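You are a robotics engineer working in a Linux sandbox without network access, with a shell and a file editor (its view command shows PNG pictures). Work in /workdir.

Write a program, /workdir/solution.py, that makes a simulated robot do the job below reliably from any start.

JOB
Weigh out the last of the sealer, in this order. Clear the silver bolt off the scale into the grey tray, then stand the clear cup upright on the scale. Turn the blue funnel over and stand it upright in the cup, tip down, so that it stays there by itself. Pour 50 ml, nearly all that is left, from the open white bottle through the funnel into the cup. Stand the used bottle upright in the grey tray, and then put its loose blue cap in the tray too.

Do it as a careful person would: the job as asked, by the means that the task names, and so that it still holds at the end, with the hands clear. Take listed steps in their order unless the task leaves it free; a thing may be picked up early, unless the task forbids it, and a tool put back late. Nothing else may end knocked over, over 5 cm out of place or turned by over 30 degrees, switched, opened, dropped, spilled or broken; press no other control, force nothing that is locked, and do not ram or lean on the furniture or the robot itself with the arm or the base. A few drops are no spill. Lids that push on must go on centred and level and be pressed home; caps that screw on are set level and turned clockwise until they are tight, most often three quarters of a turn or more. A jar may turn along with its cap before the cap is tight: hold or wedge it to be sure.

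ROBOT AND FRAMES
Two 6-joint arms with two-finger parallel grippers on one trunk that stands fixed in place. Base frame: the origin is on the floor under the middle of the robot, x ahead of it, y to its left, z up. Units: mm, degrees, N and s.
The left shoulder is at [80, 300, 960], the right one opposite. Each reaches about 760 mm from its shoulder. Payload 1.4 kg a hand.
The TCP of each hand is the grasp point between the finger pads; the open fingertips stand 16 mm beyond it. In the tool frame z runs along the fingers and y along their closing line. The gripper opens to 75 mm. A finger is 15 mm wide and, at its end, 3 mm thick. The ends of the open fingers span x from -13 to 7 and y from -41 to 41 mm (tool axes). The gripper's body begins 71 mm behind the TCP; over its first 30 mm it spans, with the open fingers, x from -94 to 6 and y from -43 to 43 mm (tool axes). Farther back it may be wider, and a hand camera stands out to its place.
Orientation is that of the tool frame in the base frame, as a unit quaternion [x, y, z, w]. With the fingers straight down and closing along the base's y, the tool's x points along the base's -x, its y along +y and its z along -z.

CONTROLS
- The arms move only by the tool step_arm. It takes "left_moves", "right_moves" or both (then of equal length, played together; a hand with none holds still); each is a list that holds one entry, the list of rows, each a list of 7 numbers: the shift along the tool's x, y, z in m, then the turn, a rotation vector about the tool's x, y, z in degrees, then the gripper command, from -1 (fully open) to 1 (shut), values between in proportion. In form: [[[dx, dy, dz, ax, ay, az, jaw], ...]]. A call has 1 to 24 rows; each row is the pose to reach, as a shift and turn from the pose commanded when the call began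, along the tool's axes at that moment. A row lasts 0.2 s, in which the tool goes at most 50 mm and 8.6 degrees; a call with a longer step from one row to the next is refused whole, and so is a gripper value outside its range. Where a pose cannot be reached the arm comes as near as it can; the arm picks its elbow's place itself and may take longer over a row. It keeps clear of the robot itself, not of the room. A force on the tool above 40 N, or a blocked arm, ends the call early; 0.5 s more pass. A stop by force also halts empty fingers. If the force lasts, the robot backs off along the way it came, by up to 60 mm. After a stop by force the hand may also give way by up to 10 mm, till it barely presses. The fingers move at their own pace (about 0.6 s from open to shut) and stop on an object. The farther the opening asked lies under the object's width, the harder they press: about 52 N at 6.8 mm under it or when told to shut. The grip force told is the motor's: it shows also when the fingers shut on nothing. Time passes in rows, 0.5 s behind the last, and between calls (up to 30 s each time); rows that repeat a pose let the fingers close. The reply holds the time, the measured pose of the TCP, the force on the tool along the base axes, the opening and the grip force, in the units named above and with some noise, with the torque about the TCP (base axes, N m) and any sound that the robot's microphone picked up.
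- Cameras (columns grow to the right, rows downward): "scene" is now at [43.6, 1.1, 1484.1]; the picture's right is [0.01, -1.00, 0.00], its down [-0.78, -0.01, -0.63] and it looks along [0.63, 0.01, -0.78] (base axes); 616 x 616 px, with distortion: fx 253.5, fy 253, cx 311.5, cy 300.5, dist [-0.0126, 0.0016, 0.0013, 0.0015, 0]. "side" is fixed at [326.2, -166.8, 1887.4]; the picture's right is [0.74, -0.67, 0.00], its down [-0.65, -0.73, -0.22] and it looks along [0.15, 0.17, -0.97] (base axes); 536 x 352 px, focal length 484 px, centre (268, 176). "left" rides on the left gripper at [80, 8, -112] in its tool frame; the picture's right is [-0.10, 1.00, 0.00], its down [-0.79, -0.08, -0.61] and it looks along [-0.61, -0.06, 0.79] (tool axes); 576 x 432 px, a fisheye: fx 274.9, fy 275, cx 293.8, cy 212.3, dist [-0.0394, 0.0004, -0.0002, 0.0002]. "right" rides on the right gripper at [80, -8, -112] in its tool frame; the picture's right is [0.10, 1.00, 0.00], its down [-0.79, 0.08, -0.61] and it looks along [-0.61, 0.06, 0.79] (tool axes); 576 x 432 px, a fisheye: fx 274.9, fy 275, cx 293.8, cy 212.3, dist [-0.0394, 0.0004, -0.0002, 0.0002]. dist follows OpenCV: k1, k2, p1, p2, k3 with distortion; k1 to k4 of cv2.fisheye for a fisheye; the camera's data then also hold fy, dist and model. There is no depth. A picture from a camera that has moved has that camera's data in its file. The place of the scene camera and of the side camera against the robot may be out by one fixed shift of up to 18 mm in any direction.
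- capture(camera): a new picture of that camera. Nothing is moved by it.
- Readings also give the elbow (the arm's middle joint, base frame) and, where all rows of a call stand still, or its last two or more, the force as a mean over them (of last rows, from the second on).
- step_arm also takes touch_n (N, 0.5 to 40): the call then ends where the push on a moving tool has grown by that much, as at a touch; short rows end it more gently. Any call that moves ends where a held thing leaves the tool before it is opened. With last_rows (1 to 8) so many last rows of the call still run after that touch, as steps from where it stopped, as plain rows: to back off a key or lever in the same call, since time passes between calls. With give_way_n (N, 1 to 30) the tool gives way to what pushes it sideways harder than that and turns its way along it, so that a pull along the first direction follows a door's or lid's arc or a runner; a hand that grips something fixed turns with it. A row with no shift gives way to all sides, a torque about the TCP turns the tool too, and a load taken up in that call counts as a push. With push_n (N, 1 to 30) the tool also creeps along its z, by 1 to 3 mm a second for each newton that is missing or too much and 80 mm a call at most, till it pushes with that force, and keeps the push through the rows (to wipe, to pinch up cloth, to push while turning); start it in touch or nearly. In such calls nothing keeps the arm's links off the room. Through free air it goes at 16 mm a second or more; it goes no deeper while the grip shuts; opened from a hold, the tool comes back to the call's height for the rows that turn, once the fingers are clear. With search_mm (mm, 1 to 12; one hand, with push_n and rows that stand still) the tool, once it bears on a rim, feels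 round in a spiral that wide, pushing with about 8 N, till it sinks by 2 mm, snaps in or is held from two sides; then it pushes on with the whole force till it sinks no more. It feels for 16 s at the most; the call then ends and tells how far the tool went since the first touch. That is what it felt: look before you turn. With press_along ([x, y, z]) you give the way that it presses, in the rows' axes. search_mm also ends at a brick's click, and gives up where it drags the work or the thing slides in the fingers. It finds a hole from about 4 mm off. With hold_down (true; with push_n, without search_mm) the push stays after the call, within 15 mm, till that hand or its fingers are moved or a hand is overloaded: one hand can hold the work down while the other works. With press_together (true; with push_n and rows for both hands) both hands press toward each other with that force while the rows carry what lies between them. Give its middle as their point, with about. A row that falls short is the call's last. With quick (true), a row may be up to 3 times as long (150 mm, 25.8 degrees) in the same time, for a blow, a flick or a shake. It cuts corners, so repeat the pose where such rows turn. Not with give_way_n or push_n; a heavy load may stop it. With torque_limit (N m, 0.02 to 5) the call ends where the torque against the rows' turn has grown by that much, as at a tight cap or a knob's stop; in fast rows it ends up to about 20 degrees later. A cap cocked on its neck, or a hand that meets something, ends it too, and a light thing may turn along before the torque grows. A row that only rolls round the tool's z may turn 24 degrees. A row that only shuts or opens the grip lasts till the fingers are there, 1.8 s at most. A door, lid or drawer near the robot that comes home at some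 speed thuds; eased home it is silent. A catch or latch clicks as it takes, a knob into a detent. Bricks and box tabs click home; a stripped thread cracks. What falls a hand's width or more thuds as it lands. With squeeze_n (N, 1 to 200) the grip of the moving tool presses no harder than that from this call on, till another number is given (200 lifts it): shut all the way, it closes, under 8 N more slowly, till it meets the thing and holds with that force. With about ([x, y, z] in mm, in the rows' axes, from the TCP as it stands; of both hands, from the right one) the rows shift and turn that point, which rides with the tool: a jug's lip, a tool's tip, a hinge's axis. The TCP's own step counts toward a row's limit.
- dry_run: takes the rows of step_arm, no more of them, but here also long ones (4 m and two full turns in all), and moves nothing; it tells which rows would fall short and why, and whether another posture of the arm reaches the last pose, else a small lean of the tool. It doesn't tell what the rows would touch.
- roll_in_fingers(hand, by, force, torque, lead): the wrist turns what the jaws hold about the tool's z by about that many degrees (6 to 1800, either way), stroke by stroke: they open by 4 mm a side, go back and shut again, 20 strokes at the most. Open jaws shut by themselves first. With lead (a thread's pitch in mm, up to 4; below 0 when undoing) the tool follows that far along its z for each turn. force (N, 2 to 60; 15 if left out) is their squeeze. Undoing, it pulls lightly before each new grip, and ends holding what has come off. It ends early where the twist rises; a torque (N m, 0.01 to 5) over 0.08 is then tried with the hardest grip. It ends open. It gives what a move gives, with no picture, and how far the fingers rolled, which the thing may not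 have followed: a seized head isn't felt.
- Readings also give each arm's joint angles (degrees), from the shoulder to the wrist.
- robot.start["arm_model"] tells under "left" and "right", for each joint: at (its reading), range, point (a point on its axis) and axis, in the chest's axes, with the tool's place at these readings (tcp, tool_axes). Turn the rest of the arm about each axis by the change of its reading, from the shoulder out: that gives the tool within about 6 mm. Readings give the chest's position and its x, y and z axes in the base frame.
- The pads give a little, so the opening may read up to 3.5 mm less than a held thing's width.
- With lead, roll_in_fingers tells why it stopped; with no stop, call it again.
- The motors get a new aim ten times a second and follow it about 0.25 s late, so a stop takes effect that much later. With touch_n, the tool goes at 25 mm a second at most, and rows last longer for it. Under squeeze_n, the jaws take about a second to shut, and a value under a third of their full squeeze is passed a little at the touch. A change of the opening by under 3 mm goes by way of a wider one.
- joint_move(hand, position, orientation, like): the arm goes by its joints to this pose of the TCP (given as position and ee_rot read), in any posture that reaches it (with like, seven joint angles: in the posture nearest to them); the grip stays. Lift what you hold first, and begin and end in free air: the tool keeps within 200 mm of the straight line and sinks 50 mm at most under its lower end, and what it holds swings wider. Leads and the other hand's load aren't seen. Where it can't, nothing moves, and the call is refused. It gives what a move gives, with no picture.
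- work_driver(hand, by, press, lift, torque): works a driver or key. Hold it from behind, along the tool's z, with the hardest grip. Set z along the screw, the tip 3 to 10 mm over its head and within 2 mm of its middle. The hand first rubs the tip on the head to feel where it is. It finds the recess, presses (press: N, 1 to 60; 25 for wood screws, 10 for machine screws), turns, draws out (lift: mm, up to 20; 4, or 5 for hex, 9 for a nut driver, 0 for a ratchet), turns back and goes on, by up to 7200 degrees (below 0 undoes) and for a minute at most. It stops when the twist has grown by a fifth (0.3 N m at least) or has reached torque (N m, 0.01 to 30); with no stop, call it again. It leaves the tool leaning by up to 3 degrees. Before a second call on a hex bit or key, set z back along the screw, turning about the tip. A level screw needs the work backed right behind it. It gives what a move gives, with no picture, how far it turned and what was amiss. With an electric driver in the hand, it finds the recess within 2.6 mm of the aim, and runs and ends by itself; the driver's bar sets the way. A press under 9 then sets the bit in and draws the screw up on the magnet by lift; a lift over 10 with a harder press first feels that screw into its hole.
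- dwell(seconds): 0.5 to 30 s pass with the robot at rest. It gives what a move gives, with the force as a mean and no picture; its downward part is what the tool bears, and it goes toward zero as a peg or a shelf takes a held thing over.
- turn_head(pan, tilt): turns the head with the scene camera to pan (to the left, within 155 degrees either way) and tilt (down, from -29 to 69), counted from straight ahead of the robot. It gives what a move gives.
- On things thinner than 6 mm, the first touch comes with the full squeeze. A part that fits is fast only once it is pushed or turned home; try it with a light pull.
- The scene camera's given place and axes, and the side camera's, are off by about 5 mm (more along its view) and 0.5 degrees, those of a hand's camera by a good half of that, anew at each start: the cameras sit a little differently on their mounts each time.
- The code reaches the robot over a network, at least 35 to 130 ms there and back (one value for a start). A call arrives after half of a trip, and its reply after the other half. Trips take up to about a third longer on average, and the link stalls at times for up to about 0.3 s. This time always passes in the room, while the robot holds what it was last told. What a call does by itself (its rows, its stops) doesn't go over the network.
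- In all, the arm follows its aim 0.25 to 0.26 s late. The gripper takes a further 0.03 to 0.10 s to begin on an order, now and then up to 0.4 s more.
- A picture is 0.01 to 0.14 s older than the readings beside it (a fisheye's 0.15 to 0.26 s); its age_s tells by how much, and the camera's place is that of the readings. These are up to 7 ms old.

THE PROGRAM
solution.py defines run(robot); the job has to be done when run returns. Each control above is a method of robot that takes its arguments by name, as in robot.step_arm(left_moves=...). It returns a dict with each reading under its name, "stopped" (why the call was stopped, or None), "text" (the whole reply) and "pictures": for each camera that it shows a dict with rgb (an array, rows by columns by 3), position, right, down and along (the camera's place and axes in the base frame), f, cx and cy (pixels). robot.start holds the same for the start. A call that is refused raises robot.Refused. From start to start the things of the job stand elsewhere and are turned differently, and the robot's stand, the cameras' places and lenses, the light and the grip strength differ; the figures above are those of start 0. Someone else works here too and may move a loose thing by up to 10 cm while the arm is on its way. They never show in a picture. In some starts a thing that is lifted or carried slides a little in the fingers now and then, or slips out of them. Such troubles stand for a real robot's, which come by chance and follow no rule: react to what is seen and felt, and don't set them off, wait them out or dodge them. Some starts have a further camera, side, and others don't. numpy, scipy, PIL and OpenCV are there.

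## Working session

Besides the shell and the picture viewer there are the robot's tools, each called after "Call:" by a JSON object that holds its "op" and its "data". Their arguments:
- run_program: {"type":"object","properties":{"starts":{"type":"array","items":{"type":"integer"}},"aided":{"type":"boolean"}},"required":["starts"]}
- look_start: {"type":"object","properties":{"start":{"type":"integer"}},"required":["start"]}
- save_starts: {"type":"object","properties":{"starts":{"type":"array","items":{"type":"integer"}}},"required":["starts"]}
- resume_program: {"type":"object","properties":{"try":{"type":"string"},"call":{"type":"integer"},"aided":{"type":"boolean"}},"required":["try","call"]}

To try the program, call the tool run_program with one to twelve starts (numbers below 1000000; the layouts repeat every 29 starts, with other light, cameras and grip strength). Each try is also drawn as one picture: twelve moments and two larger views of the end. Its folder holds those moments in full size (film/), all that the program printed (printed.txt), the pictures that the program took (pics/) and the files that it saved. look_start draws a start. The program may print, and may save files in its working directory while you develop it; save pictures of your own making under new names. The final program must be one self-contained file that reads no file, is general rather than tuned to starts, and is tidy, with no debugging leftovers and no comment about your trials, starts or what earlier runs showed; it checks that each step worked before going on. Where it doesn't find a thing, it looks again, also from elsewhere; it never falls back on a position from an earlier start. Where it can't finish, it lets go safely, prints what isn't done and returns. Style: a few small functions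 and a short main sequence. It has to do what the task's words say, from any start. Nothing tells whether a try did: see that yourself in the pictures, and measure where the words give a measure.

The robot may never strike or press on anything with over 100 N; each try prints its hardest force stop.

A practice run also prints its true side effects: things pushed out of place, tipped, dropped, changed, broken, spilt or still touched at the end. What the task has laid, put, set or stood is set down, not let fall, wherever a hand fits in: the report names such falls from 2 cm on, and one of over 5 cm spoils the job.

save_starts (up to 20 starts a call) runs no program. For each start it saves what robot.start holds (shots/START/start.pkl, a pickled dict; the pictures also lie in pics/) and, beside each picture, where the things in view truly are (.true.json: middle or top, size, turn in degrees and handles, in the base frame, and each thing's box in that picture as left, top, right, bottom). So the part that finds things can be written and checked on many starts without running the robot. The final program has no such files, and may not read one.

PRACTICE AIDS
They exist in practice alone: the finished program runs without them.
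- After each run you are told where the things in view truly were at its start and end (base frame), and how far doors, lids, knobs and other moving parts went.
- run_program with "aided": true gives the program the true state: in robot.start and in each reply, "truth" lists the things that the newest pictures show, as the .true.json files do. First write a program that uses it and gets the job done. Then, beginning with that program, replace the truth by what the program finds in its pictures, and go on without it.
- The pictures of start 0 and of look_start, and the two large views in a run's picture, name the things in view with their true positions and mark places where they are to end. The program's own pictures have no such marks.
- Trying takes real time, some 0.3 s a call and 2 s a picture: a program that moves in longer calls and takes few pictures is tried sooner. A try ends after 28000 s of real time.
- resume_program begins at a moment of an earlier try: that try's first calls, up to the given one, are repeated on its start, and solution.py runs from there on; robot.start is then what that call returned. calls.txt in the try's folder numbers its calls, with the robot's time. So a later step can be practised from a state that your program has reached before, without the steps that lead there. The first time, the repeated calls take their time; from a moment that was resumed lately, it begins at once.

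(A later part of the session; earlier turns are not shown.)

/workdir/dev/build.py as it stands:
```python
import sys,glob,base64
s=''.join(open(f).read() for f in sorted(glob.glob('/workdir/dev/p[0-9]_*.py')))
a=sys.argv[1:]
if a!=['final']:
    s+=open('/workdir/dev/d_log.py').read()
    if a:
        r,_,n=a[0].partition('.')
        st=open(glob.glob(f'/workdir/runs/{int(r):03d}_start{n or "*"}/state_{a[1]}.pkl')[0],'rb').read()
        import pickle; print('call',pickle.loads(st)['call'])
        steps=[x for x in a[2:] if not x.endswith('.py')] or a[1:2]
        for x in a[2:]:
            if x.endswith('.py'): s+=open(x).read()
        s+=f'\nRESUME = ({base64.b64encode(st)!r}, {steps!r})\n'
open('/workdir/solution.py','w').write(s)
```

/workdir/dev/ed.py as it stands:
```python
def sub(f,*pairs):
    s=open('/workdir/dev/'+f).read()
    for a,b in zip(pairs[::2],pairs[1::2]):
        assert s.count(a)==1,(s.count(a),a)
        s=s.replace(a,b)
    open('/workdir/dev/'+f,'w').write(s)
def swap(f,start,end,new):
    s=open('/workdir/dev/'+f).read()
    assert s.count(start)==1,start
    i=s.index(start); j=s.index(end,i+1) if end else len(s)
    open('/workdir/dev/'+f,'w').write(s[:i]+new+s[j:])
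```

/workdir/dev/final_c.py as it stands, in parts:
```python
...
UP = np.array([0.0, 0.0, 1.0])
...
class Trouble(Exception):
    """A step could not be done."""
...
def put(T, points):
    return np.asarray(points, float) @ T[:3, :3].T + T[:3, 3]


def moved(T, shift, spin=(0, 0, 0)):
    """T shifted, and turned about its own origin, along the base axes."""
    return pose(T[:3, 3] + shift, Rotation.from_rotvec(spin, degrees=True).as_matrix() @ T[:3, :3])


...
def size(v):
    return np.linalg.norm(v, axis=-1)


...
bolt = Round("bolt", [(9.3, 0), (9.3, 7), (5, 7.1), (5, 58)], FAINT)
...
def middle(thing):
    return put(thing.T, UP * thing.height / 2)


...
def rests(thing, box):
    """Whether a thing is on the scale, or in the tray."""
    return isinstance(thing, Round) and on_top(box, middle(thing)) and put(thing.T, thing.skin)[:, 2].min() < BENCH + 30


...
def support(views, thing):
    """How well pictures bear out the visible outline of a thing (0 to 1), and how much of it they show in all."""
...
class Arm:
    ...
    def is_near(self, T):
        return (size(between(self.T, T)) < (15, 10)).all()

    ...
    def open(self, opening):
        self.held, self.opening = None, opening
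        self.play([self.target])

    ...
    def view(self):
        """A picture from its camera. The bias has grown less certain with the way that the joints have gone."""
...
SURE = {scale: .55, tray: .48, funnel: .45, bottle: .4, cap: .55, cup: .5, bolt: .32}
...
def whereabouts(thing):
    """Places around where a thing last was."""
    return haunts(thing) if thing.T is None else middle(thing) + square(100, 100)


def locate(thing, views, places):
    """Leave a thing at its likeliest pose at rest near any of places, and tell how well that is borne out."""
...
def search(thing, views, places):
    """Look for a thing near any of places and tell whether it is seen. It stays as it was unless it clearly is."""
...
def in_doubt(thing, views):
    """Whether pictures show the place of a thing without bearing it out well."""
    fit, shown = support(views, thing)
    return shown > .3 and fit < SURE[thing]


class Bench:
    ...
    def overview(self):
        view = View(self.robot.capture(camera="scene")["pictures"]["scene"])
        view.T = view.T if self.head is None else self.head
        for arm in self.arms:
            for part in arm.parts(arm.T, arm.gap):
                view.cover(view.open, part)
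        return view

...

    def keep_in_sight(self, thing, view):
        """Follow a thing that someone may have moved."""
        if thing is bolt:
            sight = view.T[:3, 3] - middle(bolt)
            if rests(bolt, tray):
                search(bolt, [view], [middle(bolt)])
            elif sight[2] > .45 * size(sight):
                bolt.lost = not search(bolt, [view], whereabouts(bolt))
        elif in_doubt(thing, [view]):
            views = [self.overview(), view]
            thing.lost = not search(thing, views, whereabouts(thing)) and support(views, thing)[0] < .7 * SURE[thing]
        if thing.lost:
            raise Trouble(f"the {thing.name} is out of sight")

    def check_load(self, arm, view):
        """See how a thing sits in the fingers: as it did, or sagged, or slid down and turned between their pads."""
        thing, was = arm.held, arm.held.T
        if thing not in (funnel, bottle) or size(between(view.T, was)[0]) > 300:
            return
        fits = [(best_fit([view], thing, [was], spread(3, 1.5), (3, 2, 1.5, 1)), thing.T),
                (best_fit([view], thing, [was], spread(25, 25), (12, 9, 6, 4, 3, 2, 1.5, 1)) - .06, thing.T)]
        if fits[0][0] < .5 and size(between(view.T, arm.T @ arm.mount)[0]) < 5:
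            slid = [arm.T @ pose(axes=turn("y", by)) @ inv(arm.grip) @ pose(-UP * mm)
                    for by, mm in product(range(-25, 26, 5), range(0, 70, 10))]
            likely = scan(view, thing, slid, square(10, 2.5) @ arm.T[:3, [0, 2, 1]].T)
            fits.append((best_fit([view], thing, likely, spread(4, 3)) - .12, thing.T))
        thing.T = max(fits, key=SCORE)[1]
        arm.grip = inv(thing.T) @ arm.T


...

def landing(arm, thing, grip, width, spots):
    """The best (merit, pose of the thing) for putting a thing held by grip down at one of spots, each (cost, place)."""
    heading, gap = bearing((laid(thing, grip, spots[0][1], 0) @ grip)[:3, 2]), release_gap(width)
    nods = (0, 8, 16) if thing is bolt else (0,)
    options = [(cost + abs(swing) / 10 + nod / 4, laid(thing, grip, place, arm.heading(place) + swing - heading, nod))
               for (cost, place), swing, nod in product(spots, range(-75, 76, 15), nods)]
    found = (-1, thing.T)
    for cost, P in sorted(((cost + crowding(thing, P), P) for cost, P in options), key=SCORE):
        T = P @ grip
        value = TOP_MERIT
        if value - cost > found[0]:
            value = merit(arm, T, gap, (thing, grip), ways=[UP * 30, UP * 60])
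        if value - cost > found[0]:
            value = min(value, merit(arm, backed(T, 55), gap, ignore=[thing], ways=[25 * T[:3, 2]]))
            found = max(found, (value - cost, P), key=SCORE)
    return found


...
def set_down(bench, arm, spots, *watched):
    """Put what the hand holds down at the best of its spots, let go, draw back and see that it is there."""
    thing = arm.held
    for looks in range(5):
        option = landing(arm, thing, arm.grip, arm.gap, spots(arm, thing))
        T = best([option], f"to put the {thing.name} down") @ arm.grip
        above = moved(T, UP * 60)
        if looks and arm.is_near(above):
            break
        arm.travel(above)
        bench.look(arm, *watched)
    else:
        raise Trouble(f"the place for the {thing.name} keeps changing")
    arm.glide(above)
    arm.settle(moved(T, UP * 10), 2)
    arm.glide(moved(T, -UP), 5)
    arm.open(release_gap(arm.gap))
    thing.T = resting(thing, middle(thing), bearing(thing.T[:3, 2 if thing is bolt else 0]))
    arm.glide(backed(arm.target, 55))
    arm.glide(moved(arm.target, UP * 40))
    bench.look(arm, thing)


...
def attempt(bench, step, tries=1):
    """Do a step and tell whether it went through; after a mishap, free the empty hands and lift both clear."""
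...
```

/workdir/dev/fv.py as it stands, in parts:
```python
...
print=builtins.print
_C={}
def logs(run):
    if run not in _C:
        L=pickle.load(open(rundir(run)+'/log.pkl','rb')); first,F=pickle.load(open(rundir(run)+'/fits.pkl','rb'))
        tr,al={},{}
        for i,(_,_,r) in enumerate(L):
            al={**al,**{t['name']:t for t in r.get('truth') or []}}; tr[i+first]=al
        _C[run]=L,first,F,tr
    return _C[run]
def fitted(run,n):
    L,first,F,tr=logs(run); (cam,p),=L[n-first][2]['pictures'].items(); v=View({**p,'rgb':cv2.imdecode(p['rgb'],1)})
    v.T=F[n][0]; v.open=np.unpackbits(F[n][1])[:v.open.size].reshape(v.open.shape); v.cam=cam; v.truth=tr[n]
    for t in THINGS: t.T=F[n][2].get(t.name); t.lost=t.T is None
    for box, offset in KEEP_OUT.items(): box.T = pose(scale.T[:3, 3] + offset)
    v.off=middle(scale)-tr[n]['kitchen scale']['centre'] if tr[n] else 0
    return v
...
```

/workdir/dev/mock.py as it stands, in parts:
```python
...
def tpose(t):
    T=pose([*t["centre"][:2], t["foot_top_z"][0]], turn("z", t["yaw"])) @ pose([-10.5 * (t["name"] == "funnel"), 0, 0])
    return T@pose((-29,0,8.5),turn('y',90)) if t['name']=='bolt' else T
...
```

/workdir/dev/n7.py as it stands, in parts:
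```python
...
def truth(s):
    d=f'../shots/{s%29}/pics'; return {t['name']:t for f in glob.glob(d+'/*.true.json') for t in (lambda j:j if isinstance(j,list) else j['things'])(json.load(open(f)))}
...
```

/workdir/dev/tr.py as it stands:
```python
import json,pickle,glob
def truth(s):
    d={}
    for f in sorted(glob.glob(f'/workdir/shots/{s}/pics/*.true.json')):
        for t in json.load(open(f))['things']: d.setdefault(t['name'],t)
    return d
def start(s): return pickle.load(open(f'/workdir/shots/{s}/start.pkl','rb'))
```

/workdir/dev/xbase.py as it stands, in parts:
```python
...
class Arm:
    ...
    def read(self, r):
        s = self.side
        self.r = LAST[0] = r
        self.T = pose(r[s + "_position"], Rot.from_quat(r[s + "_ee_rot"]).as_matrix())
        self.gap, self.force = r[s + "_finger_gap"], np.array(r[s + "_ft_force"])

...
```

```bash
cd /workdir/dev; cat d_log.py; echo ------; cat mkb.py; echo -----; cat rp.py; ls bs | wc -l; ls bs | head -5; ls ../runs | sed 's/_start.*//' | uniq -c | tr '\n' ' '
```

```text
# ================================================================ development only
import pickle, traceback, time, base64, builtins
np.set_printoptions(precision=1, suppress=True, linewidth=200)
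NAMES = {scale: 'kitchen scale', tray: 'scrap tray', funnel: 'funnel', bottle: 'laminate sealer bottle', cap: 'lid', cup: 'mixing cup', bolt: 'bolt'}
SPY = [None]; FITS = {}
LOUD = [False]
def trace(*a):
    with open('trace.txt', 'a') as f: builtins.print('[%d]' % (len(SPY[0].log) - 1 + SPY[0].first), *a, file=None if LOUD[0] else f)
def print(*a):
    trace(*a)
    if a[0] not in ('read', 'pour') and not LOUD[0]: builtins.print('[%d]' % (len(SPY[0].log) - 1 + SPY[0].first), *a)
class Spy:
    def __init__(s, robot):
        s.r, s.start, s.Refused, s.log, s.truth, s.first = robot, robot.start, robot.Refused, [('start', {}, dict(robot.start))], {}, 0
        s.all = {t['name']: t for t in robot.start.get('truth') or []}
    def __getattr__(s, name):
        def f(**k):
            try: r = getattr(s.r, name)(**k)
            except s.Refused as e:
                print('REFUSED', name, e); raise
            s.log.append((name, k, dict(r)))
            for t in r.get('truth') or []:
                o = s.all.get(t['name']); s.all[t['name']] = t
                if o and t['name'] in NAMES.values() and abs(np.r_[np.subtract(o['centre'], t['centre']), o['tilt'] - t['tilt']]).max() > 1: trace('      true', t['name'], np.array(t['centre']), 'tilt', t['tilt'], 'yaw', t['yaw'])
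            if name == 'capture': s.truth = {t['name']: t for t in r.get('truth') or []}
            if r.get('stopped'): print('STOP', r['stopped'])
            elif 'sound' in r.get('text', '') or 'heard' in r.get('text', ''): print('SOUND', [l for l in r['text'].splitlines() if 'sound' in l or 'heard' in l])
            return r
        return f
def OFFSET():
    t = SPY[0].all.get('kitchen scale'); return middle(scale) - t['centre'] if t and scale.T is not None else np.zeros(3)
_locate = locate
def locate(t, views, places):
    f = _locate(t, views, places); tt = SPY[0].all.get(NAMES[t])
    trace('locate', t.name, len(views), len(places), '%.2f' % f, tt and put(t.T, (10.5 * (t is funnel), 0, t.height / 2)) - tt['centre'] - OFFSET(), tt and t is bolt and round((bearing(t.T[:3, 2]) - tt['yaw'] + 90) % 360 - 90))
    return f
def overlay(v, k=1.5):
    im = cv2.resize(v.lens["rgb"], None, fx=k, fy=k, interpolation=cv2.INTER_CUBIC)
    for t in known():
        rows, _ = in_sight(v, t)
        if not len(rows): continue
        uv, n, off, w = nearest_edges(v, rows, 1.3)
        for u, x in zip((uv + .5) * k - .5, w): cv2.circle(im, tuple(np.round(u).astype(int)), 1, (0, 200, 0) if x > .4 else (255, 0, 0), -1)
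    return im
def report(view, tag, n):
    cv2.imwrite('ov_%03d.jpg' % n, overlay(view)[:, :, ::-1])
    out = []; FITS[n] = (view.T, np.packbits(view.open), {t.name: t.T for t in known()})
    for t in known():
        f, sh = support([view], t); tt = SPY[0].truth.get(NAMES[t])
        if sh > .1: out.append('%s %.2f/%.1f' % (t.name[:3], f, sh) + (' (%.0f %.0f %.0f)' % tuple(put(t.T, (10.5 * (t is funnel), 0, t.height / 2)) - tt['centre'] - OFFSET()) + (' t%.0f/%.0f' % (tilt(t.T), tt['tilt']) if t is not bolt and (tt['tilt'] or tilt(t.T) > .5) else '') if tt else ''))
    trace(tag, '; '.join(out))
_look = Bench.look
def look_(self, arm, *a, **k):
    LAST[:] = []
    try: return _look(self, arm, *a, **k)
    finally:
        if LAST: report(LAST[0], 'look %s err %s %s gap %.1f' % (arm.side[0], *between(arm.reading, arm.T), arm.gap), LAST[1])
LAST = []; _unveil = Arm.unveil
def unveil_(s, view): LAST[:] = view, len(SPY[0].log) - 1 + SPY[0].first; return _unveil(s, view)
Arm.unveil = unveil_
_settle = Arm.settle
def settle_(s, T, *a):
    n = len(SPY[0].log); _settle(s, T, *a); trace('settle', a, len(SPY[0].log) - n, *between(T, s.T))
Arm.settle = settle_
_follow = Arm.follow
def follow_(s, P, *a): _follow(s, P, *a); trace('moved', *between(P[-1], s.T))
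Arm.follow = follow_
Bench.look = look_
def dump_state(bench, name):
    st = dict(things={t.name: t.T for t in [*THINGS, *KEEP_OUT]}, lost={t.name: t.lost for t in THINGS}, plan={t.name: p for t, p in TRAY_PLAN.items()}, bench={k: v for k, v in vars(bench).items() if k not in ('robot', 'left', 'right', 'arms', 'begun')},
              arms=[{k: (v.name if isinstance(v, Thing) else v) for k, v in vars(a).items() if k not in ('robot', 'other')} for a in bench.arms], call=len(SPY[0].log) - 1 + SPY[0].first, step=name)
    pickle.dump(st, open('state_%s.pkl' % name, 'wb')); pickle.dump(st, open('state_%d.pkl' % st['call'], 'wb'))
    trace('==', name, 'cpu %.0f' % time.process_time())
def load_state(robot, st):
    bench = Bench.__new__(Bench); bench.robot = robot; vars(bench).update(st['bench'], begun=[])
    bench.arms = bench.left, bench.right = Arm.__new__(Arm), Arm.__new__(Arm)
    by = {t.name: t for t in [*THINGS, *KEEP_OUT]}
    for n, T in st['things'].items():
        if n in by: by[n].T = T
    for n, l in st['lost'].items(): by[n].lost = l
    TRAY_PLAN.update({by[n]: p for n, p in st['plan'].items()})
    for a, o, d in zip(bench.arms, bench.arms[::-1], st['arms']):
        vars(a).update(d); a.robot, a.other, a.held = robot, o, by.get(d['held'])
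    return bench
def spied(f):
    def g(bench, *a, **k):
        dump_state(bench, f.__name__); return f(bench, *a, **k)
    g.__name__, g.__doc__ = f.__name__, f.__doc__
    return g
for _n in 'clear_bolt stand_cup stand_funnel seat_funnel pour stow_bottle stow_cap'.split():
    if _n in globals(): globals()[_n] = spied(globals()[_n])
_read_display = read_display
def read_display(view):
    g = _read_display(view); trace('read', g, 'tilt %.1f' % tilt(bottle.T)); return g
_run = run
RESUME = None
def run(robot):
    spy = SPY[0] = Spy(robot)
    try:
        if RESUME:
            st = pickle.loads(base64.b64decode(RESUME[0])); spy.first = st['call']; bench = load_state(spy, st)
            for n in RESUME[1]: globals()[n](bench)
        else: _run(spy)
    except Exception: builtins.print(traceback.format_exc())
    finally:
        for _, _, r in spy.log:
            for p in (r.get('pictures') or {}).values():
                if isinstance(p['rgb'], np.ndarray) and p['rgb'].ndim == 3: p['rgb'] = cv2.imencode('.png', p['rgb'])[1]
        pickle.dump(spy.log, open('log.pkl', 'wb')); pickle.dump((spy.first, FITS), open('fits.pkl', 'wb'))
        print('end cpu %.0f' % time.process_time())
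------
# python3 mkb.py RUN...  adds bolt samples to bs/
exec(open('fv.py').read())
os.makedirs('/workdir/dev/bs',exist_ok=True)
def pack(v): return ({**v.lens,'rgb':cv2.imencode('.png',v.lens['rgb'])[1]},v.T,np.packbits(v.open))
def things(): return {t.name:t.T for t in [*THINGS,*KEEP_OUT]}
if sys.argv[1]=='10':
    D=sum((pickle.load(open(f,'rb')) for f in sorted(glob.glob('/workdir/dev/bv_*.pkl'))),[])
    for r in sorted({d['run'] for d in D}):
        ds=[d for d in D if d['run']==r]; S=[]
        for g in [ds[:3]]+[[d] for d in ds[3:]]:
            d=g[0]; S.append(dict(n='W' if g[1:] else d['n'],views=[({**x['lens'],'rgb':cv2.imencode('.png',x['lens']['rgb'])[1]},x['T'],np.packbits(x['open'])) for x in g],things=d['things'],true=moved(tpose(d['truth']['bolt']),d['off'])))
        pickle.dump(S,open(f'/workdir/dev/bs/{r}.pkl','wb'))
else:
  trace=lambda *a:None
  for d in [d for r in sys.argv[1:] for d in sorted(glob.glob(f'/workdir/runs/{int(r):03d}_start*'))]:
    run=str(int(d.split('/')[-1][:3]))+'.'+d.split('start')[1]; S=[]; L,first,F,tr=logs(run)
    def fit_bolt(views,places):
        S.append(dict(n='W',views=[pack(v) for v in views],things=things(),true=moved(tpose(tr[8]['bolt']),middle(scale)-tr[8]['kitchen scale']['centre']))); raise End
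    for t in THINGS: t.T,t.lost=None,True
    try: Bench(replay(run)).wake()
    except End: pass
    T=open(d+'/trace.txt').read(); m=re.search(r'\[(\d+)\] == stand_cup',T); last=int(m[1]) if m else 80
    for n in sorted(F):
        if n>last: break
        v=fitted(run,n); tt=v.truth['bolt']; P=moved(tpose(tt),v.off); bolt.T=P
        if tt['tilt']>2 or tt['centre'][2]>829 or in_sight(v,bolt)[1]<.7 or size(v.T[:3,3]-P[:3,3])>330: continue
        if any(size(between(v.T,s['views'][0][1])[0])<8 for s in S): continue
        S.append(dict(n=n,views=[pack(v)],things=things(),true=P))
    pickle.dump(S,open(f'/workdir/dev/bs/{run}.pkl','wb')); print(run,len(S)); _C.clear()
-----
# replay helper: exec(open('rp.py').read())
import glob,sys,os,re
exec(compile(''.join(open(f).read() for f in sorted(glob.glob('/workdir/dev/p[0-9]_*.py'))+['/workdir/dev/d_log.py']),'sol','exec'))
from view import sheet
from tr import truth
def rundir(run):
    r,_,st=str(run).partition('.'); return glob.glob(f'/workdir/runs/{int(r):03d}_start{st or "*"}')[0]
def load(run):
    L=pickle.load(open(rundir(run)+'/log.pkl','rb'))
    for _,_,r in L:
        for p in (r.get('pictures') or {}).values():
            if p['rgb'].ndim<3: p['rgb']=cv2.imdecode(p['rgb'],1)
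    return L
class End(Exception): pass
class Replay:
    class Refused(Exception): pass
    def __init__(s,L,i=0): s.L,s.i,s.start=L,i,L[0][2]
    def __getattr__(s,name):
        def f(**k):
            s.i+=1
            if s.i>=len(s.L) or s.L[s.i][0]!=name: raise End((s.i,name))
            return s.L[s.i][2]
        return f
def replay(run):
    os.makedirs('/tmp/rp',exist_ok=True); os.chdir('/tmp/rp')
    LOUD[0]=True; SPY[0]=Spy(Replay(load(run))); return SPY[0]
def tpose(t):
    T=pose([*t["centre"][:2], t["foot_top_z"][0]], turn("z", t["yaw"])) @ pose([-10.5 * (t["name"] == "funnel"), 0, 0])
    return T@pose((-29,0,8.5),turn('y',90)) if t['name']=='bolt' else T
32
10.33.pkl
10.34.pkl
10.35.pkl
10.37.pkl
10.38.pkl
      1 003       1 004       1 005       1 006       1 007       1 008       3 009      12 010       8 011      12 012       1 013      12 014      12 015      12 016      12 018      12 019       4 020      12 021       1 022      12 023       1 024       1 025       8 031      12 032 
```

```bash
cd /workdir/dev; cat fv.py; cat > lb.py <<'E'
exec(open('/workdir/dev/fv.py').read())
trace=lambda *a:None
for d in [d for r in sys.argv[1:] for d in sorted(glob.glob(f'/workdir/runs/{int(r):03d}_start*'))]:
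    if not os.path.exists(d+'/fits.pkl'): continue
    run=str(int(d.split('/')[-1][:3]))+'.'+d.split('start')[1]; L,first,F,tr=logs(run)
    T=open(d+'/trace.txt').read(); m=re.search(r'\[(\d+)\] == stand_cup',T); last=int(m[1]) if m else 80
    out=[]
    for n in sorted(F):
        if n>last: break
        v=fitted(run,n)
        if 'bolt' not in v.truth: continue
        tt=v.truth['bolt']; P=moved(tpose(tt),v.off); was=bolt.T; place=middle(bolt); sight=v.T[:3,3]-place
        if not rests(bolt,scale) or tt['centre'][2]>829 or sight[2]>.45*size(sight) or not 160<size(sight)<200: continue
        true=put(P,UP*29); bolt.lost=False
        f=locate(bolt,[v],whereabouts(bolt))
        out.append('%d: el%.2f off%.0f fit%.2f jump%.0f err%.0f'%(n,sight[2]/size(sight),size(true-place),f,size(middle(bolt)-place),size(middle(bolt)-true)))
    builtins.print(run,' | '.join(out),flush=True); _C.clear()
E
(OMP_NUM_THREADS=1 timeout 550 python3 lb.py 15 18 31 > o_a.txt 2>&1 &  OMP_NUM_THREADS=1 timeout 550 python3 lb.py 16 21 14 > o_b.txt 2>&1; wait); cat o_a.txt o_b.txt
```

```text
# fitted views from logs: exec(open('fv.py').read()); v=fitted('11.4',12)
exec(open('/workdir/dev/rp.py').read())
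print=builtins.print
_C={}
def logs(run):
    if run not in _C:
        L=pickle.load(open(rundir(run)+'/log.pkl','rb')); first,F=pickle.load(open(rundir(run)+'/fits.pkl','rb'))
        tr,al={},{}
        for i,(_,_,r) in enumerate(L):
            al={**al,**{t['name']:t for t in r.get('truth') or []}}; tr[i+first]=al
        _C[run]=L,first,F,tr
    return _C[run]
def fitted(run,n):
    L,first,F,tr=logs(run); (cam,p),=L[n-first][2]['pictures'].items(); v=View({**p,'rgb':cv2.imdecode(p['rgb'],1)})
    v.T=F[n][0]; v.open=np.unpackbits(F[n][1])[:v.open.size].reshape(v.open.shape); v.cam=cam; v.truth=tr[n]
    for t in THINGS: t.T=F[n][2].get(t.name); t.lost=t.T is None
    for box, offset in KEEP_OUT.items(): box.T = pose(scale.T[:3, 3] + offset)
    v.off=middle(scale)-tr[n]['kitchen scale']['centre'] if tr[n] else 0
    return v
def crop(v,c,r=60,k=3,im=None):
    return cv2.resize(cv2.getRectSubPix(v.lens['rgb'] if im is None else im,(2*r,2*r),tuple(map(float,c))),None,fx=k,fy=k,interpolation=cv2.INTER_CUBIC)
Traceback (most recent call last):
  File "/workdir/dev/lb.py", line 15, in <module>
    f=locate(bolt,[v],whereabouts(bolt))
  File "sol", line 1497, in locate
AttributeError: 'NoneType' object has no attribute 'all'
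Traceback (most recent call last):
  File "/workdir/dev/lb.py", line 15, in <module>
    f=locate(bolt,[v],whereabouts(bolt))
  File "sol", line 1497, in locate
AttributeError: 'NoneType' object has no attribute 'all'
```

```bash
cd /workdir/dev; sed -i 's/f=locate(/f=_locate(/' lb.py
(OMP_NUM_THREADS=1 timeout 550 python3 lb.py 15 18 31 > o_a.txt 2>&1 &  OMP_NUM_THREADS=1 timeout 550 python3 lb.py 16 21 14 > o_b.txt 2>&1; wait); cat o_a.txt o_b.txt
```

```text
15.116 15: el0.40 off1 fit0.83 jump4 err4
15.117 
15.121 15: el0.39 off1 fit0.77 jump3 err3
15.122 15: el0.29 off1 fit0.81 jump5 err6
15.123 45: el0.25 off4 fit0.67 jump3 err7
15.124 15: el0.28 off1 fit0.49 jump9 err10
15.125 18: el0.43 off1 fit0.54 jump5 err5 | 50: el0.39 off3 fit0.78 jump0 err3 | 86: el0.39 off4 fit0.56 jump4 err6
15.127 15: el0.38 off4 fit0.54 jump2 err3
15.129 15: el0.39 off3 fit0.88 jump1 err4
15.131 
15.132 47: el0.27 off3 fit0.35 jump63 err61
15.135 15: el0.39 off2 fit0.34 jump151 err149 | 45: el0.34 off4 fit0.58 jump2 err7
18.11 15: el0.37 off2 fit0.55 jump3 err5
18.137 18: el0.37 off4 fit0.60 jump0 err4 | 48: el0.29 off2 fit0.34 jump2 err4
18.144 15: el0.39 off2 fit0.59 jump1 err1 | 47: el0.39 off1 fit0.71 jump5 err6
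18.171 15: el0.40 off4 fit0.50 jump2 err5 | 46: el0.29 off3 fit0.32 jump61 err64
18.191 15: el0.29 off2 fit0.64 jump1 err3
18.200 15: el0.37 off3 fit0.47 jump4 err6 | 48: el0.28 off2 fit0.35 jump64 err63
18.210 46: el0.28 off3 fit0.77 jump3 err4
18.212 48: el0.39 off56 fit0.71 jump53 err4 | 78: el0.29 off3 fit0.59 jump1 err3
18.214 15: el0.39 off2 fit0.57 jump1 err4
18.217 15: el0.44 off4 fit0.73 jump1 err3
18.218 21: el0.28 off5 fit0.48 jump5 err7
18.29 15: el0.42 off1 fit0.90 jump4 err3
31.327 15: el0.27 off1 fit0.44 jump6 err6
31.332 15: el0.40 off2 fit0.89 jump1 err3
31.412 15: el0.30 off1 fit0.73 jump6 err5
31.439 18: el0.31 off3 fit0.25 jump27 err30
31.442 47: el0.38 off3 fit0.58 jump1 err4
31.445 15: el0.27 off3 fit0.64 jump4 err7
31.466 15: el0.28 off1 fit0.54 jump3 err2
31.487 15: el0.44 off3 fit0.42 jump3 err6
16.125 46: el0.39 off3 fit0.78 jump1 err3
16.137 
16.138 15: el0.37 off0 fit0.69 jump5 err5
16.139 15: el0.38 off4 fit0.42 jump3 err7
16.141 
16.143 
16.144 15: el0.40 off2 fit0.58 jump1 err1 | 49: el0.37 off0 fit0.69 jump4 err4
16.146 
16.147 15: el0.29 off4 fit0.47 jump1 err4
16.154 46: el0.39 off3 fit0.75 jump2 err1
16.158 15: el0.37 off99 fit0.46 jump98 err5 | 45: el0.43 off2 fit0.55 jump2 err4
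16.163 51: el0.28 off2 fit0.71 jump13 err15
21.310 
21.312 15: el0.37 off1 fit0.66 jump4 err4
21.313 15: el0.37 off100 fit0.56 jump100 err3
21.314 15: el0.35 off2 fit0.81 jump1 err3
21.315 
21.316 18: el0.41 off2 fit0.55 jump4 err6 | 46: el0.29 off2 fit0.31 jump64 err65
21.317 
21.318 15: el0.39 off82 fit0.59 jump81 err1 | 45: el0.29 off1 fit0.62 jump4 err4
21.319 15: el0.29 off2 fit0.82 jump4 err6
21.320 
21.321 15: el0.28 off4 fit0.54 jump1 err2
21.322 
14.10 15: el0.28 off2 fit0.70 jump6 err9
14.12 15: el0.31 off4 fit0.76 jump1 err6 | 43: el0.29 off11 fit0.81 jump3 err11 | 71: el0.30 off9 fit0.80 jump1 err8
14.14 
14.17 15: el0.30 off1 fit0.58 jump5 err5
14.18 43: el0.31 off1 fit0.68 jump1 err2 | 46: el0.26 off1 fit0.53 jump1 err2
14.2 15: el0.30 off101 fit0.39 jump98 err5 | 41: el0.29 off0 fit0.64 jump1 err2 | 44: el0.20 off0 fit0.35 jump5 err6
14.20 
14.24 15: el0.30 off2 fit0.82 jump3 err4
14.26 15: el0.41 off5 fit0.51 jump0 err5 | 42: el0.43 off2 fit0.90 jump1 err3
14.3 
14.4 18: el0.31 off4 fit0.20 jump157 err154
14.60 15: el0.29 off3 fit0.51 jump3 err1
```

```bash
cd /workdir/dev; sed 's/160<size(sight)<200/100<size(sight)<160/' lb.py > lb2.py
(OMP_NUM_THREADS=1 timeout 550 python3 lb2.py 15 18 31 > o_a.txt 2>&1 &  OMP_NUM_THREADS=1 timeout 550 python3 lb2.py 16 21 14 > o_b.txt 2>&1; wait); cat o_a.txt o_b.txt | tr '|' '\n' | grep -c jump;  cat o_a.txt o_b.txt | tr '|' '\n' | grep -E 'jump(1[5-9]|[2-9][0-9]|[0-9]{3})|off[0-9]{2}'
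```

```text
85
15.116 18: el0.28 off1 fit0.56 jump30 err30
15.121 18: el0.26 off1 fit0.25 jump94 err94
15.122 18: el0.18 off1 fit0.23 jump126 err125
15.124 18: el0.18 off1 fit0.15 jump130 err131
 184: el0.36 off10 fit0.48 jump2 err10
15.132 50: el0.18 off3 fit0.26 jump62 err60
15.135 18: el0.27 off2 fit0.14 jump124 err125 
18.11 18: el0.25 off2 fit0.29 jump70 err71
 51: el0.17 off2 fit0.12 jump136 err138
18.144 18: el0.28 off1 fit0.30 jump74 err75 
 49: el0.19 off3 fit0.26 jump64 err67
18.191 18: el0.18 off2 fit0.20 jump116 err118
18.200 18: el0.29 off3 fit0.44 jump92 err90 
 51: el0.18 off2 fit0.26 jump65 err64
18.212 21: el0.38 off3 fit0.27 jump26 err29 
 51: el0.27 off56 fit0.29 jump28 err33 
 81: el0.18 off3 fit0.38 jump37 err34
18.218 24: el0.16 off5 fit0.16 jump133 err138
31.327 18: el0.15 off1 fit0.16 jump134 err134
31.412 18: el0.17 off1 fit0.21 jump123 err124
31.439 21: el0.20 off3 fit0.28 jump110 err113
31.445 18: el0.17 off3 fit-0.10 jump114 err114
31.466 18: el0.17 off1 fit0.18 jump103 err104
16.125 21: el0.36 off3 fit0.26 jump27 err30 
16.138 18: el0.26 off0 fit0.14 jump126 err127
16.139 18: el0.27 off4 fit0.11 jump138 err142
16.144 18: el0.28 off1 fit0.30 jump76 err77 
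16.147 18: el0.17 off4 fit0.13 jump108 err112
16.158 18: el0.26 off99 fit0.17 jump125 err112 
 48: el0.36 off2 fit0.34 jump32 err34
16.163 54: el0.17 off2 fit0.44 jump23 err26
21.313 18: el0.26 off100 fit0.46 jump99 err5
 49: el0.16 off2 fit0.24 jump64 err66
21.318 18: el0.28 off82 fit0.50 jump79 err10 
 48: el0.18 off1 fit0.16 jump125 err125
14.10 18: el0.19 off3 fit0.17 jump109 err111
14.12 18: el0.19 off4 fit0.18 jump112 err110 
 46: el0.18 off11 fit0.54 jump14 err19 
14.17 18: el0.19 off2 fit0.15 jump119 err120
14.2 18: el0.20 off100 fit0.14 jump118 err141
14.4 21: el0.20 off4 fit0.14 jump131 err127
```

```bash
cd /workdir/dev; mkdir -p old7; cp p[0-9]_*.py old7/; head -40 p1_geometry.py; tail -c 200 p2_things.py | od -c | tail -3; cat ev.py
```

```text
"""Weigh out 50 ml of sealer: clear the scale, set up cup and funnel, pour, tidy up.

Things are found by fitting their outlines to the edges in the pictures. Poses are 4 x 4 matrices; units are mm and
degrees.
"""
from collections import namedtuple
from contextlib import suppress
from functools import lru_cache
from itertools import product
from operator import itemgetter

import cv2
import numpy as np
from scipy.linalg import block_diag
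from scipy.spatial import cKDTree
from scipy.spatial.transform import Rotation

DOSE = 50  # ml; the sealer is water based, so the scale gains a gram for each
BENCH = 800.0  # height of its top
UP = np.array([0.0, 0.0, 1.0])
SCORE = itemgetter(0)  # options are kept as tuples that begin with their score


class Trouble(Exception):
    """A step could not be done."""


# ---------------------------------------------------------------- poses and arm geometry

def turn(axis, degrees):
    c, s = np.cos(np.radians(degrees)), np.sin(np.radians(degrees))
    return np.array({"x": [[1, 0, 0], [0, c, -s], [0, s, c]], "y": [[c, 0, s], [0, 1, 0], [-s, 0, c]],
                     "z": [[c, -s, 0], [s, c, 0], [0, 0, 1]]}[axis])


def pose(place=(0, 0, 0), axes=np.eye(3)):
    T = np.eye(4)
    T[:3, :3], T[:3, 3] = axes, place
    return T

0000260   i   f       t   h   i   n   g       i   s       b   o   l   t
0000300       e   l   s   e       T  \n
0000310
# events of aided runs: movements of things that are not gripped, grips and releases
import sys,glob,pickle,re,numpy as np
S={'kitchen scale':'scale','scrap tray':'tray','funnel':'funnel','laminate sealer bottle':'bottle','lid':'cap','mixing cup':'cup','bolt':'bolt'}
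r,_,st=sys.argv[1].partition('.')
for d in sorted(glob.glob(f'/workdir/runs/{int(r):03d}_start{st or "*"}')):
    L=pickle.load(open(d+'/log.pkl','rb')); first=pickle.load(open(d+'/fits.pkl','rb'))[0]; cur={}; out=[]; shut={'left':None,'right':None}
    steps={int(a):b for a,b in re.findall(r'\[(\d+)\] == (\w+)',open(d+'/trace.txt').read())}
    for i,(n,k,rep) in enumerate(L,first):
        was=dict(shut)
        for s in shut:
            if s+'_moves' in k:
                if k[s+'_moves'][0][-1][6]<1: shut[s]=None
                elif not shut[s]: shut[s]=min(cur,key=lambda x:np.linalg.norm(cur[x][:3]-rep[s+'_position'])+200*(x in('scale','tray'))); out.append('%s+%s(%.0f)'%(s[0],shut[s],rep[s+'_finger_gap']))
        for t in rep.get('truth') or []:
            if t['name'] not in S: continue
            x=S[t['name']]; p=np.r_[t['centre'],t['tilt']]
            if x in cur and abs(p-cur[x]).max()<=1.5: continue
            if x in cur and not(x in was.values() and x in shut.values()): out.append('[%d]%s%s%s'%(i,x,'v' if x in was.values() else '',str((p-cur[x])[:3].astype(int).tolist()).replace(' ',''))+(' t%d>%d'%(cur[x][3],p[3]) if abs(p-cur[x])[3]>1 else ''))
            cur[x]=p
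        if i in steps: out.append('|'+steps[i].upper())
    print(d[-8:],' '.join(out),'END funnel',cur['funnel'][3],'cup',cur['cup'][:2]-cur['scale'][:2],'\n')
```

```bash
cd /workdir/dev; python3 - <<'E'
from ed import *
open('p2_things.py','a').write('\n')
swap('p5_look.py','    def keep_in_sight(','    def check_load(','''    def follow_bolt(self, view):
        """From low down a glint can pass for the bolt: there only a clear move counts, clearer with each attempt."""
        was, place = bolt.T, middle(bolt)
        sight = view.T[:3, 3] - place
        if rests(bolt, tray):
            search(bolt, [view], [place])
        elif sight[2] > .45 * size(sight):
            bolt.lost = not search(bolt, [view], whereabouts(bolt))
        elif size(sight) > 160:
            fit = locate(bolt, [view], whereabouts(bolt))
            if fit < SURE[bolt] + .1 * len(self.begun) or size(middle(bolt) - place) < 25:
                bolt.T = was

    def keep_in_sight(self, thing, view):
        """Follow a thing that someone may have moved."""
        if thing is bolt:
            self.follow_bolt(view)
        elif in_doubt(thing, [view]):
            views = [self.overview(), view]
            thing.lost = not search(thing, views, whereabouts(thing)) and support(views, thing)[0] < .7 * SURE[thing]
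        if thing.lost:
            raise Trouble(f"the {thing.name} is out of sight")

''')
sub('p6_task.py','''def landing(arm, thing, grip, width, spots):
    """The best (merit, pose of the thing) for putting a thing held by grip down at one of spots, each (cost, place)."""
''','''def landing(arm, thing, grip, width, spots, detour=0):
    """The best (merit, pose of the thing) for putting a thing held by grip down at one of spots, each (cost, place).

    A pose that the hand is not already over costs detour more.
    """
''','''    found = (-1, thing.T)
''','''    if detour:
        options = [(cost + detour * (not arm.is_near(moved(P @ grip, UP * 60))), P) for cost, P in options]
    found = (-1, thing.T)
''','arm.gap, spots(arm, thing))\n        T = best','arm.gap, spots(arm, thing), 5 * looks ** 2)\n        T = best')
E
python3 build.py final; diff final_c.py ../solution.py; awk 'length>120' ../solution.py; grep -n -B3 '^# ---' ../solution.py | grep -c '^[0-9]*-$'; OMP_NUM_THREADS=1 timeout 500 python3 mock.py "[20,22]"; python3 build.py
```

```text
298a299
> 
983a985,997
>     def follow_bolt(self, view):
>         """From low down a glint can pass for the bolt: there only a clear move counts, clearer with each attempt."""
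>         was, place = bolt.T, middle(bolt)
>         sight = view.T[:3, 3] - place
>         if rests(bolt, tray):
>             search(bolt, [view], [place])
>         elif sight[2] > .45 * size(sight):
>             bolt.lost = not search(bolt, [view], whereabouts(bolt))
>         elif size(sight) > 160:
>             fit = locate(bolt, [view], whereabouts(bolt))
>             if fit < SURE[bolt] + .1 * len(self.begun) or size(middle(bolt) - place) < 25:
>                 bolt.T = was
> 
987,991c1001
<             sight = view.T[:3, 3] - middle(bolt)
<             if rests(bolt, tray):
<                 search(bolt, [view], [middle(bolt)])
<             elif sight[2] > .45 * size(sight):
<                 bolt.lost = not search(bolt, [view], whereabouts(bolt))
---
>             self.follow_bolt(view)
1089,1090c1099,1103
< def landing(arm, thing, grip, width, spots):
<     """The best (merit, pose of the thing) for putting a thing held by grip down at one of spots, each (cost, place)."""
---
> def landing(arm, thing, grip, width, spots, detour=0):
>     """The best (merit, pose of the thing) for putting a thing held by grip down at one of spots, each (cost, place).
> 
>     A pose that the hand is not already over costs detour more.
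>     """
1094a1108,1109
>     if detour:
>         options = [(cost + detour * (not arm.is_near(moved(P @ grip, UP * 60))), P) for cost, P in options]
1153c1168
<         option = landing(arm, thing, arm.grip, arm.gap, spots(arm, thing))
---
>         option = landing(arm, thing, arm.grip, arm.gap, spots(arm, thing), 5 * looks ** 2)
18
20 r:bolt p54 w13 r17 s46 -> r12 s63[ -2. -14.]; l:cup p55 w61 r51 s39 -> r42 s34; l:funnel p40 w12 r60 s53 r:funnel p12 w7 r24 s48 -> r24 s47; -> r26 s67; r:bottle p17 w64 r27 s18 L1.0/396/38 The scale has gained 50 g of sealer. -> r15 s40[-53. -26.]11 tray-load,15 tray-cam; r:cap p66 w32 r21 s54 -> r11 s46[36. 14.]11 bolt-f2,12 tray-f1; 147 678 34s
22 r:bolt p42 w13 r5 s18 -> r9 s33[-15. -26.]9 tray-cam; l:cup p55 w61 r51 s45 -> r42 s28; l:funnel p40 w12 r60 s64 r:funnel p12 w7 r24 s47 -> r23 s47; -> r25 s51; r:bottle p17 w64 r29 s23 L1.0/365/42 The scale has gained 50 g of sealer. -> r18 s52[ 51. -26.]11 tray-load; r:cap p58 w32 r20 s63 -> r8 s46[-41.  29.]8 tray-f2,10 tray-f1; 149 691 24s
```

Call:
{"op": "run_program", "data": {"starts": [336,338,339,341], "aided": true}}

```text
start 336: the program ran to its end; ended at 498 s after 335 calls; force stops 0; side effects: none; picture: runs/033_start336/film.png
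truly, at the start (base frame, mm): bolt middle [622.0, 33.0, 827.0], turned -142.0 degrees; scrap tray middle [679.0, -234.0, 822.0], turned -95.0 degrees; mixing cup middle [460.0, 130.0, 835.0], turned -90.0 degrees; kitchen scale pan top [638.0, 0.0, 818.0], turned -90.0 degrees; funnel middle [600.0, 190.0, 862.0], turned -90.0 degrees; laminate sealer bottle middle [458.0, -267.0, 884.0], turned 31.0 degrees; lid middle [460.0, -80.0, 808.0], turned -90.0 degrees; thick router burr middle [700.0, 415.0, 833.0], turned -90.0 degrees; burr stand middle [700.0, 430.0, 815.0], turned -90.0 degrees; slim router burr middle [700.0, 445.0, 833.0], turned -90.0 degrees; kitchen scale tare button middle [534.0, -55.0, 819.0], slid to -0.0 (shut 0.0, open 2.0); medium router burr middle [700.0, 475.0, 833.0], turned -90.0 degrees; kitchen scale middle [620.0, 0.0, 809.0], turned -90.0 degrees
truly, at the end (base frame, mm): bolt middle [702.0, -250.0, 813.0], turned 161.0 degrees; scrap tray middle [678.0, -234.0, 822.0], turned -95.0 degrees; mixing cup middle [626.0, -10.0, 853.0], turned -96.0 degrees; kitchen scale pan top [638.0, 0.0, 818.0], turned -90.0 degrees; funnel middle [629.0, 6.0, 884.0], turned 92.0 degrees; laminate sealer bottle middle [707.0, -184.0, 888.0], turned 21.0 degrees; lid middle [660.0, -272.0, 812.0], turned -117.0 degrees; kitchen scale tare button middle [534.0, -55.0, 819.0], slid to -0.0 (shut 0.0, open 2.0)
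truly, parts that move: kitchen scale tare button slides from 0 (shut) to 2 (open) mm: -0 at the start, -0 to -0 on the way, -0 at the end; toggle clamp lever turns from 0 (shut) to 62 (open) degrees: -0 at the start, -0 to -0 on the way, -0 at the end; toggle clamp arm turns from -1 (shut) to 100 (open) degrees: 0 at the start, 0 to 0 on the way, 0 at the end
[285] The scale has gained 50 g of sealer.
[335] end cpu 120

start 338: the program ran to its end; ended at 528 s after 383 calls; force stops 0; side effects: none; picture: runs/033_start338/film.png
truly, at the start (base frame, mm): bolt middle [640.0, 114.0, 827.0], turned 35.0 degrees; scrap tray middle [602.0, -156.0, 822.0], turned -172.0 degrees; mixing cup middle [410.0, 180.0, 835.0], turned -90.0 degrees; kitchen scale pan top [588.0, 50.0, 818.0], turned -90.0 degrees; funnel middle [550.0, 240.0, 862.0], turned -90.0 degrees; laminate sealer bottle middle [397.0, -137.0, 884.0], turned 103.0 degrees; lid middle [410.0, -30.0, 808.0], turned -90.0 degrees; thick router burr middle [650.0, 465.0, 833.0], turned -90.0 degrees; kitchen scale middle [570.0, 50.0, 809.0], turned -90.0 degrees; kitchen scale tare button middle [484.0, -5.0, 819.0], slid to -0.0 (shut 0.0, open 2.0); burr stand middle [650.0, 480.0, 815.0], turned -90.0 degrees; toggle clamp lever middle [729.0, -297.0, 917.0], turned to -0.0 degrees (shut 0.0, open 62.0); medium router burr middle [650.0, 525.0, 833.0], turned -90.0 degrees; spindle tool middle [790.0, 141.0, 867.0], turned 0.0 degrees
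truly, at the end (base frame, mm): bolt middle [638.0, -187.0, 811.0], turned 8.0 degrees; scrap tray middle [603.0, -156.0, 822.0], turned -172.0 degrees; mixing cup middle [580.0, 39.0, 853.0], turned -107.0 degrees; kitchen scale pan top [588.0, 50.0, 818.0], turned -90.0 degrees; funnel middle [577.0, 50.0, 884.0], turned 120.0 degrees; laminate sealer bottle middle [651.0, -122.0, 888.0], turned 94.0 degrees; lid middle [551.0, -164.0, 812.0], turned -112.0 degrees; thick router burr middle [650.0, 465.0, 833.0], turned -90.0 degrees; toggle clamp lever middle [729.0, -297.0, 917.0], turned to -0.0 degrees (shut 0.0, open 62.0); slim router burr middle [650.0, 495.0, 833.0], turned -90.0 degrees; burr stand middle [650.0, 480.0, 815.0], turned -90.0 degrees; medium router burr middle [650.0, 525.0, 833.0], turned -90.0 degrees
truly, parts that move: kitchen scale tare button slides from 0 (shut) to 2 (open) mm: -0 at the start, -0 to -0 on the way, -0 at the end; toggle clamp lever turns from 0 (shut) to 62 (open) degrees: -0 at the start, -0 to -0 on the way, -0 at the end; toggle clamp arm turns from -1 (shut) to 100 (open) degrees: 0 at the start, 0 to 0 on the way, 0 at the end
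[334] The scale has gained 50 g of sealer.
[383] end cpu 141

start 339: the program ran to its end; ended at 492 s after 349 calls; force stops 0; side effects: none; picture: runs/033_start339/film.png
truly, at the start (base frame, mm): bolt middle [471.0, 66.0, 827.0], turned -147.0 degrees; scrap tray middle [555.0, -275.0, 822.0], turned 63.0 degrees; mixing cup middle [360.0, 130.0, 835.0], turned -90.0 degrees; kitchen scale pan top [538.0, 0.0, 818.0], turned -90.0 degrees; funnel middle [500.0, 190.0, 862.0], turned -90.0 degrees; laminate sealer bottle middle [329.0, -190.0, 884.0], turned 3.0 degrees; lid middle [360.0, -80.0, 808.0], turned -90.0 degrees; thick router burr middle [600.0, 415.0, 833.0], turned -90.0 degrees; burr stand middle [600.0, 430.0, 815.0], turned -90.0 degrees; slim router burr middle [600.0, 445.0, 833.0], turned -90.0 degrees; kitchen scale tare button middle [434.0, -55.0, 819.0], slid to -0.0 (shut 0.0, open 2.0); toggle clamp lever middle [679.0, -347.0, 917.0], turned to -0.0 degrees (shut 0.0, open 62.0); kitchen scale middle [520.0, 0.0, 809.0], turned -90.0 degrees; spindle tool middle [740.0, 91.0, 867.0], turned 0.0 degrees; black router burr middle [740.0, -69.0, 850.0], turned 0.0 degrees; toggle clamp arm middle [818.0, -347.0, 916.0], turned to 0.0 degrees (shut -1.0, open 100.0)
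truly, at the end (base frame, mm): bolt middle [571.0, -281.0, 813.0], turned 167.0 degrees; scrap tray middle [556.0, -272.0, 822.0], turned 62.0 degrees; mixing cup middle [538.0, -3.0, 853.0], turned -111.0 degrees; kitchen scale pan top [538.0, 0.0, 818.0], turned -90.0 degrees; funnel middle [536.0, 12.0, 884.0], turned 108.0 degrees; laminate sealer bottle middle [557.0, -331.0, 888.0], turned -74.0 degrees; lid middle [550.0, -229.0, 812.0], turned -135.0 degrees; thick router burr middle [600.0, 415.0, 833.0], turned -90.0 degrees; toggle clamp lever middle [679.0, -347.0, 917.0], turned to -0.0 degrees (shut 0.0, open 62.0); burr stand middle [600.0, 430.0, 815.0], turned -90.0 degrees; kitchen scale tare button middle [434.0, -55.0, 819.0], slid to -0.0 (shut 0.0, open 2.0)
truly, parts that move: kitchen scale tare button slides from 0 (shut) to 2 (open) mm: -0 at the start, -0 to -0 on the way, -0 at the end; toggle clamp lever turns from 0 (shut) to 62 (open) degrees: -0 at the start, -0 to -0 on the way, -0 at the end; toggle clamp arm turns from -1 (shut) to 100 (open) degrees: 0 at the start, 0 to 0 on the way, 0 at the end
[300] The scale has gained 51 g of sealer.
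[349] end cpu 134

start 341: the program ran to its end; ended at 464 s after 339 calls; force stops 0; side effects: none; picture: runs/033_start341/film.png
truly, at the start (base frame, mm): bolt middle [601.0, 85.0, 827.0], turned -151.0 degrees; scrap tray middle [619.0, -204.0, 822.0], turned 97.0 degrees; mixing cup middle [410.0, 180.0, 835.0], turned -90.0 degrees; kitchen scale pan top [588.0, 50.0, 818.0], turned -90.0 degrees; funnel middle [550.0, 240.0, 862.0], turned -90.0 degrees; laminate sealer bottle middle [469.0, -223.0, 884.0], turned -117.0 degrees; lid middle [410.0, -30.0, 808.0], turned -90.0 degrees; thick router burr middle [650.0, 465.0, 833.0], turned -90.0 degrees; kitchen scale middle [570.0, 50.0, 809.0], turned -90.0 degrees; burr stand middle [650.0, 480.0, 815.0], turned -90.0 degrees; kitchen scale tare button middle [484.0, -5.0, 819.0], slid to -0.0 (shut 0.0, open 2.0); slim router burr middle [650.0, 495.0, 833.0], turned -90.0 degrees; medium router burr middle [650.0, 525.0, 833.0], turned -90.0 degrees; spindle tool middle [790.0, 141.0, 867.0], turned 0.0 degrees; toggle clamp lever middle [729.0, -297.0, 917.0], turned to -0.0 degrees (shut 0.0, open 62.0)
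truly, at the end (base frame, mm): bolt middle [647.0, -216.0, 813.0], turned 160.0 degrees; scrap tray middle [619.0, -206.0, 822.0], turned 97.0 degrees; mixing cup middle [577.0, 38.0, 853.0], turned -98.0 degrees; kitchen scale pan top [588.0, 50.0, 818.0], turned -90.0 degrees; funnel middle [574.0, 51.0, 884.0], turned 124.0 degrees; laminate sealer bottle middle [639.0, -151.0, 888.0], turned -128.0 degrees; lid middle [596.0, -248.0, 812.0], turned -121.0 degrees; thick router burr middle [650.0, 465.0, 833.0], turned -90.0 degrees; toggle clamp lever middle [729.0, -297.0, 917.0], turned to -0.0 degrees (shut 0.0, open 62.0); burr stand middle [650.0, 480.0, 815.0], turned -90.0 degrees; kitchen scale tare button middle [484.0, -5.0, 819.0], slid to -0.0 (shut 0.0, open 2.0)
truly, parts that move: kitchen scale tare button slides from 0 (shut) to 2 (open) mm: -0 at the start, -0 to -0 on the way, -0 at the end; toggle clamp lever turns from 0 (shut) to 62 (open) degrees: -0 at the start, -0 to -0 on the way, -0 at the end; toggle clamp arm turns from -1 (shut) to 100 (open) degrees: 0 at the start, 0 to 0 on the way, 0 at the end
[293] The scale has gained 51 g of sealer.
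[339] end cpu 122
```

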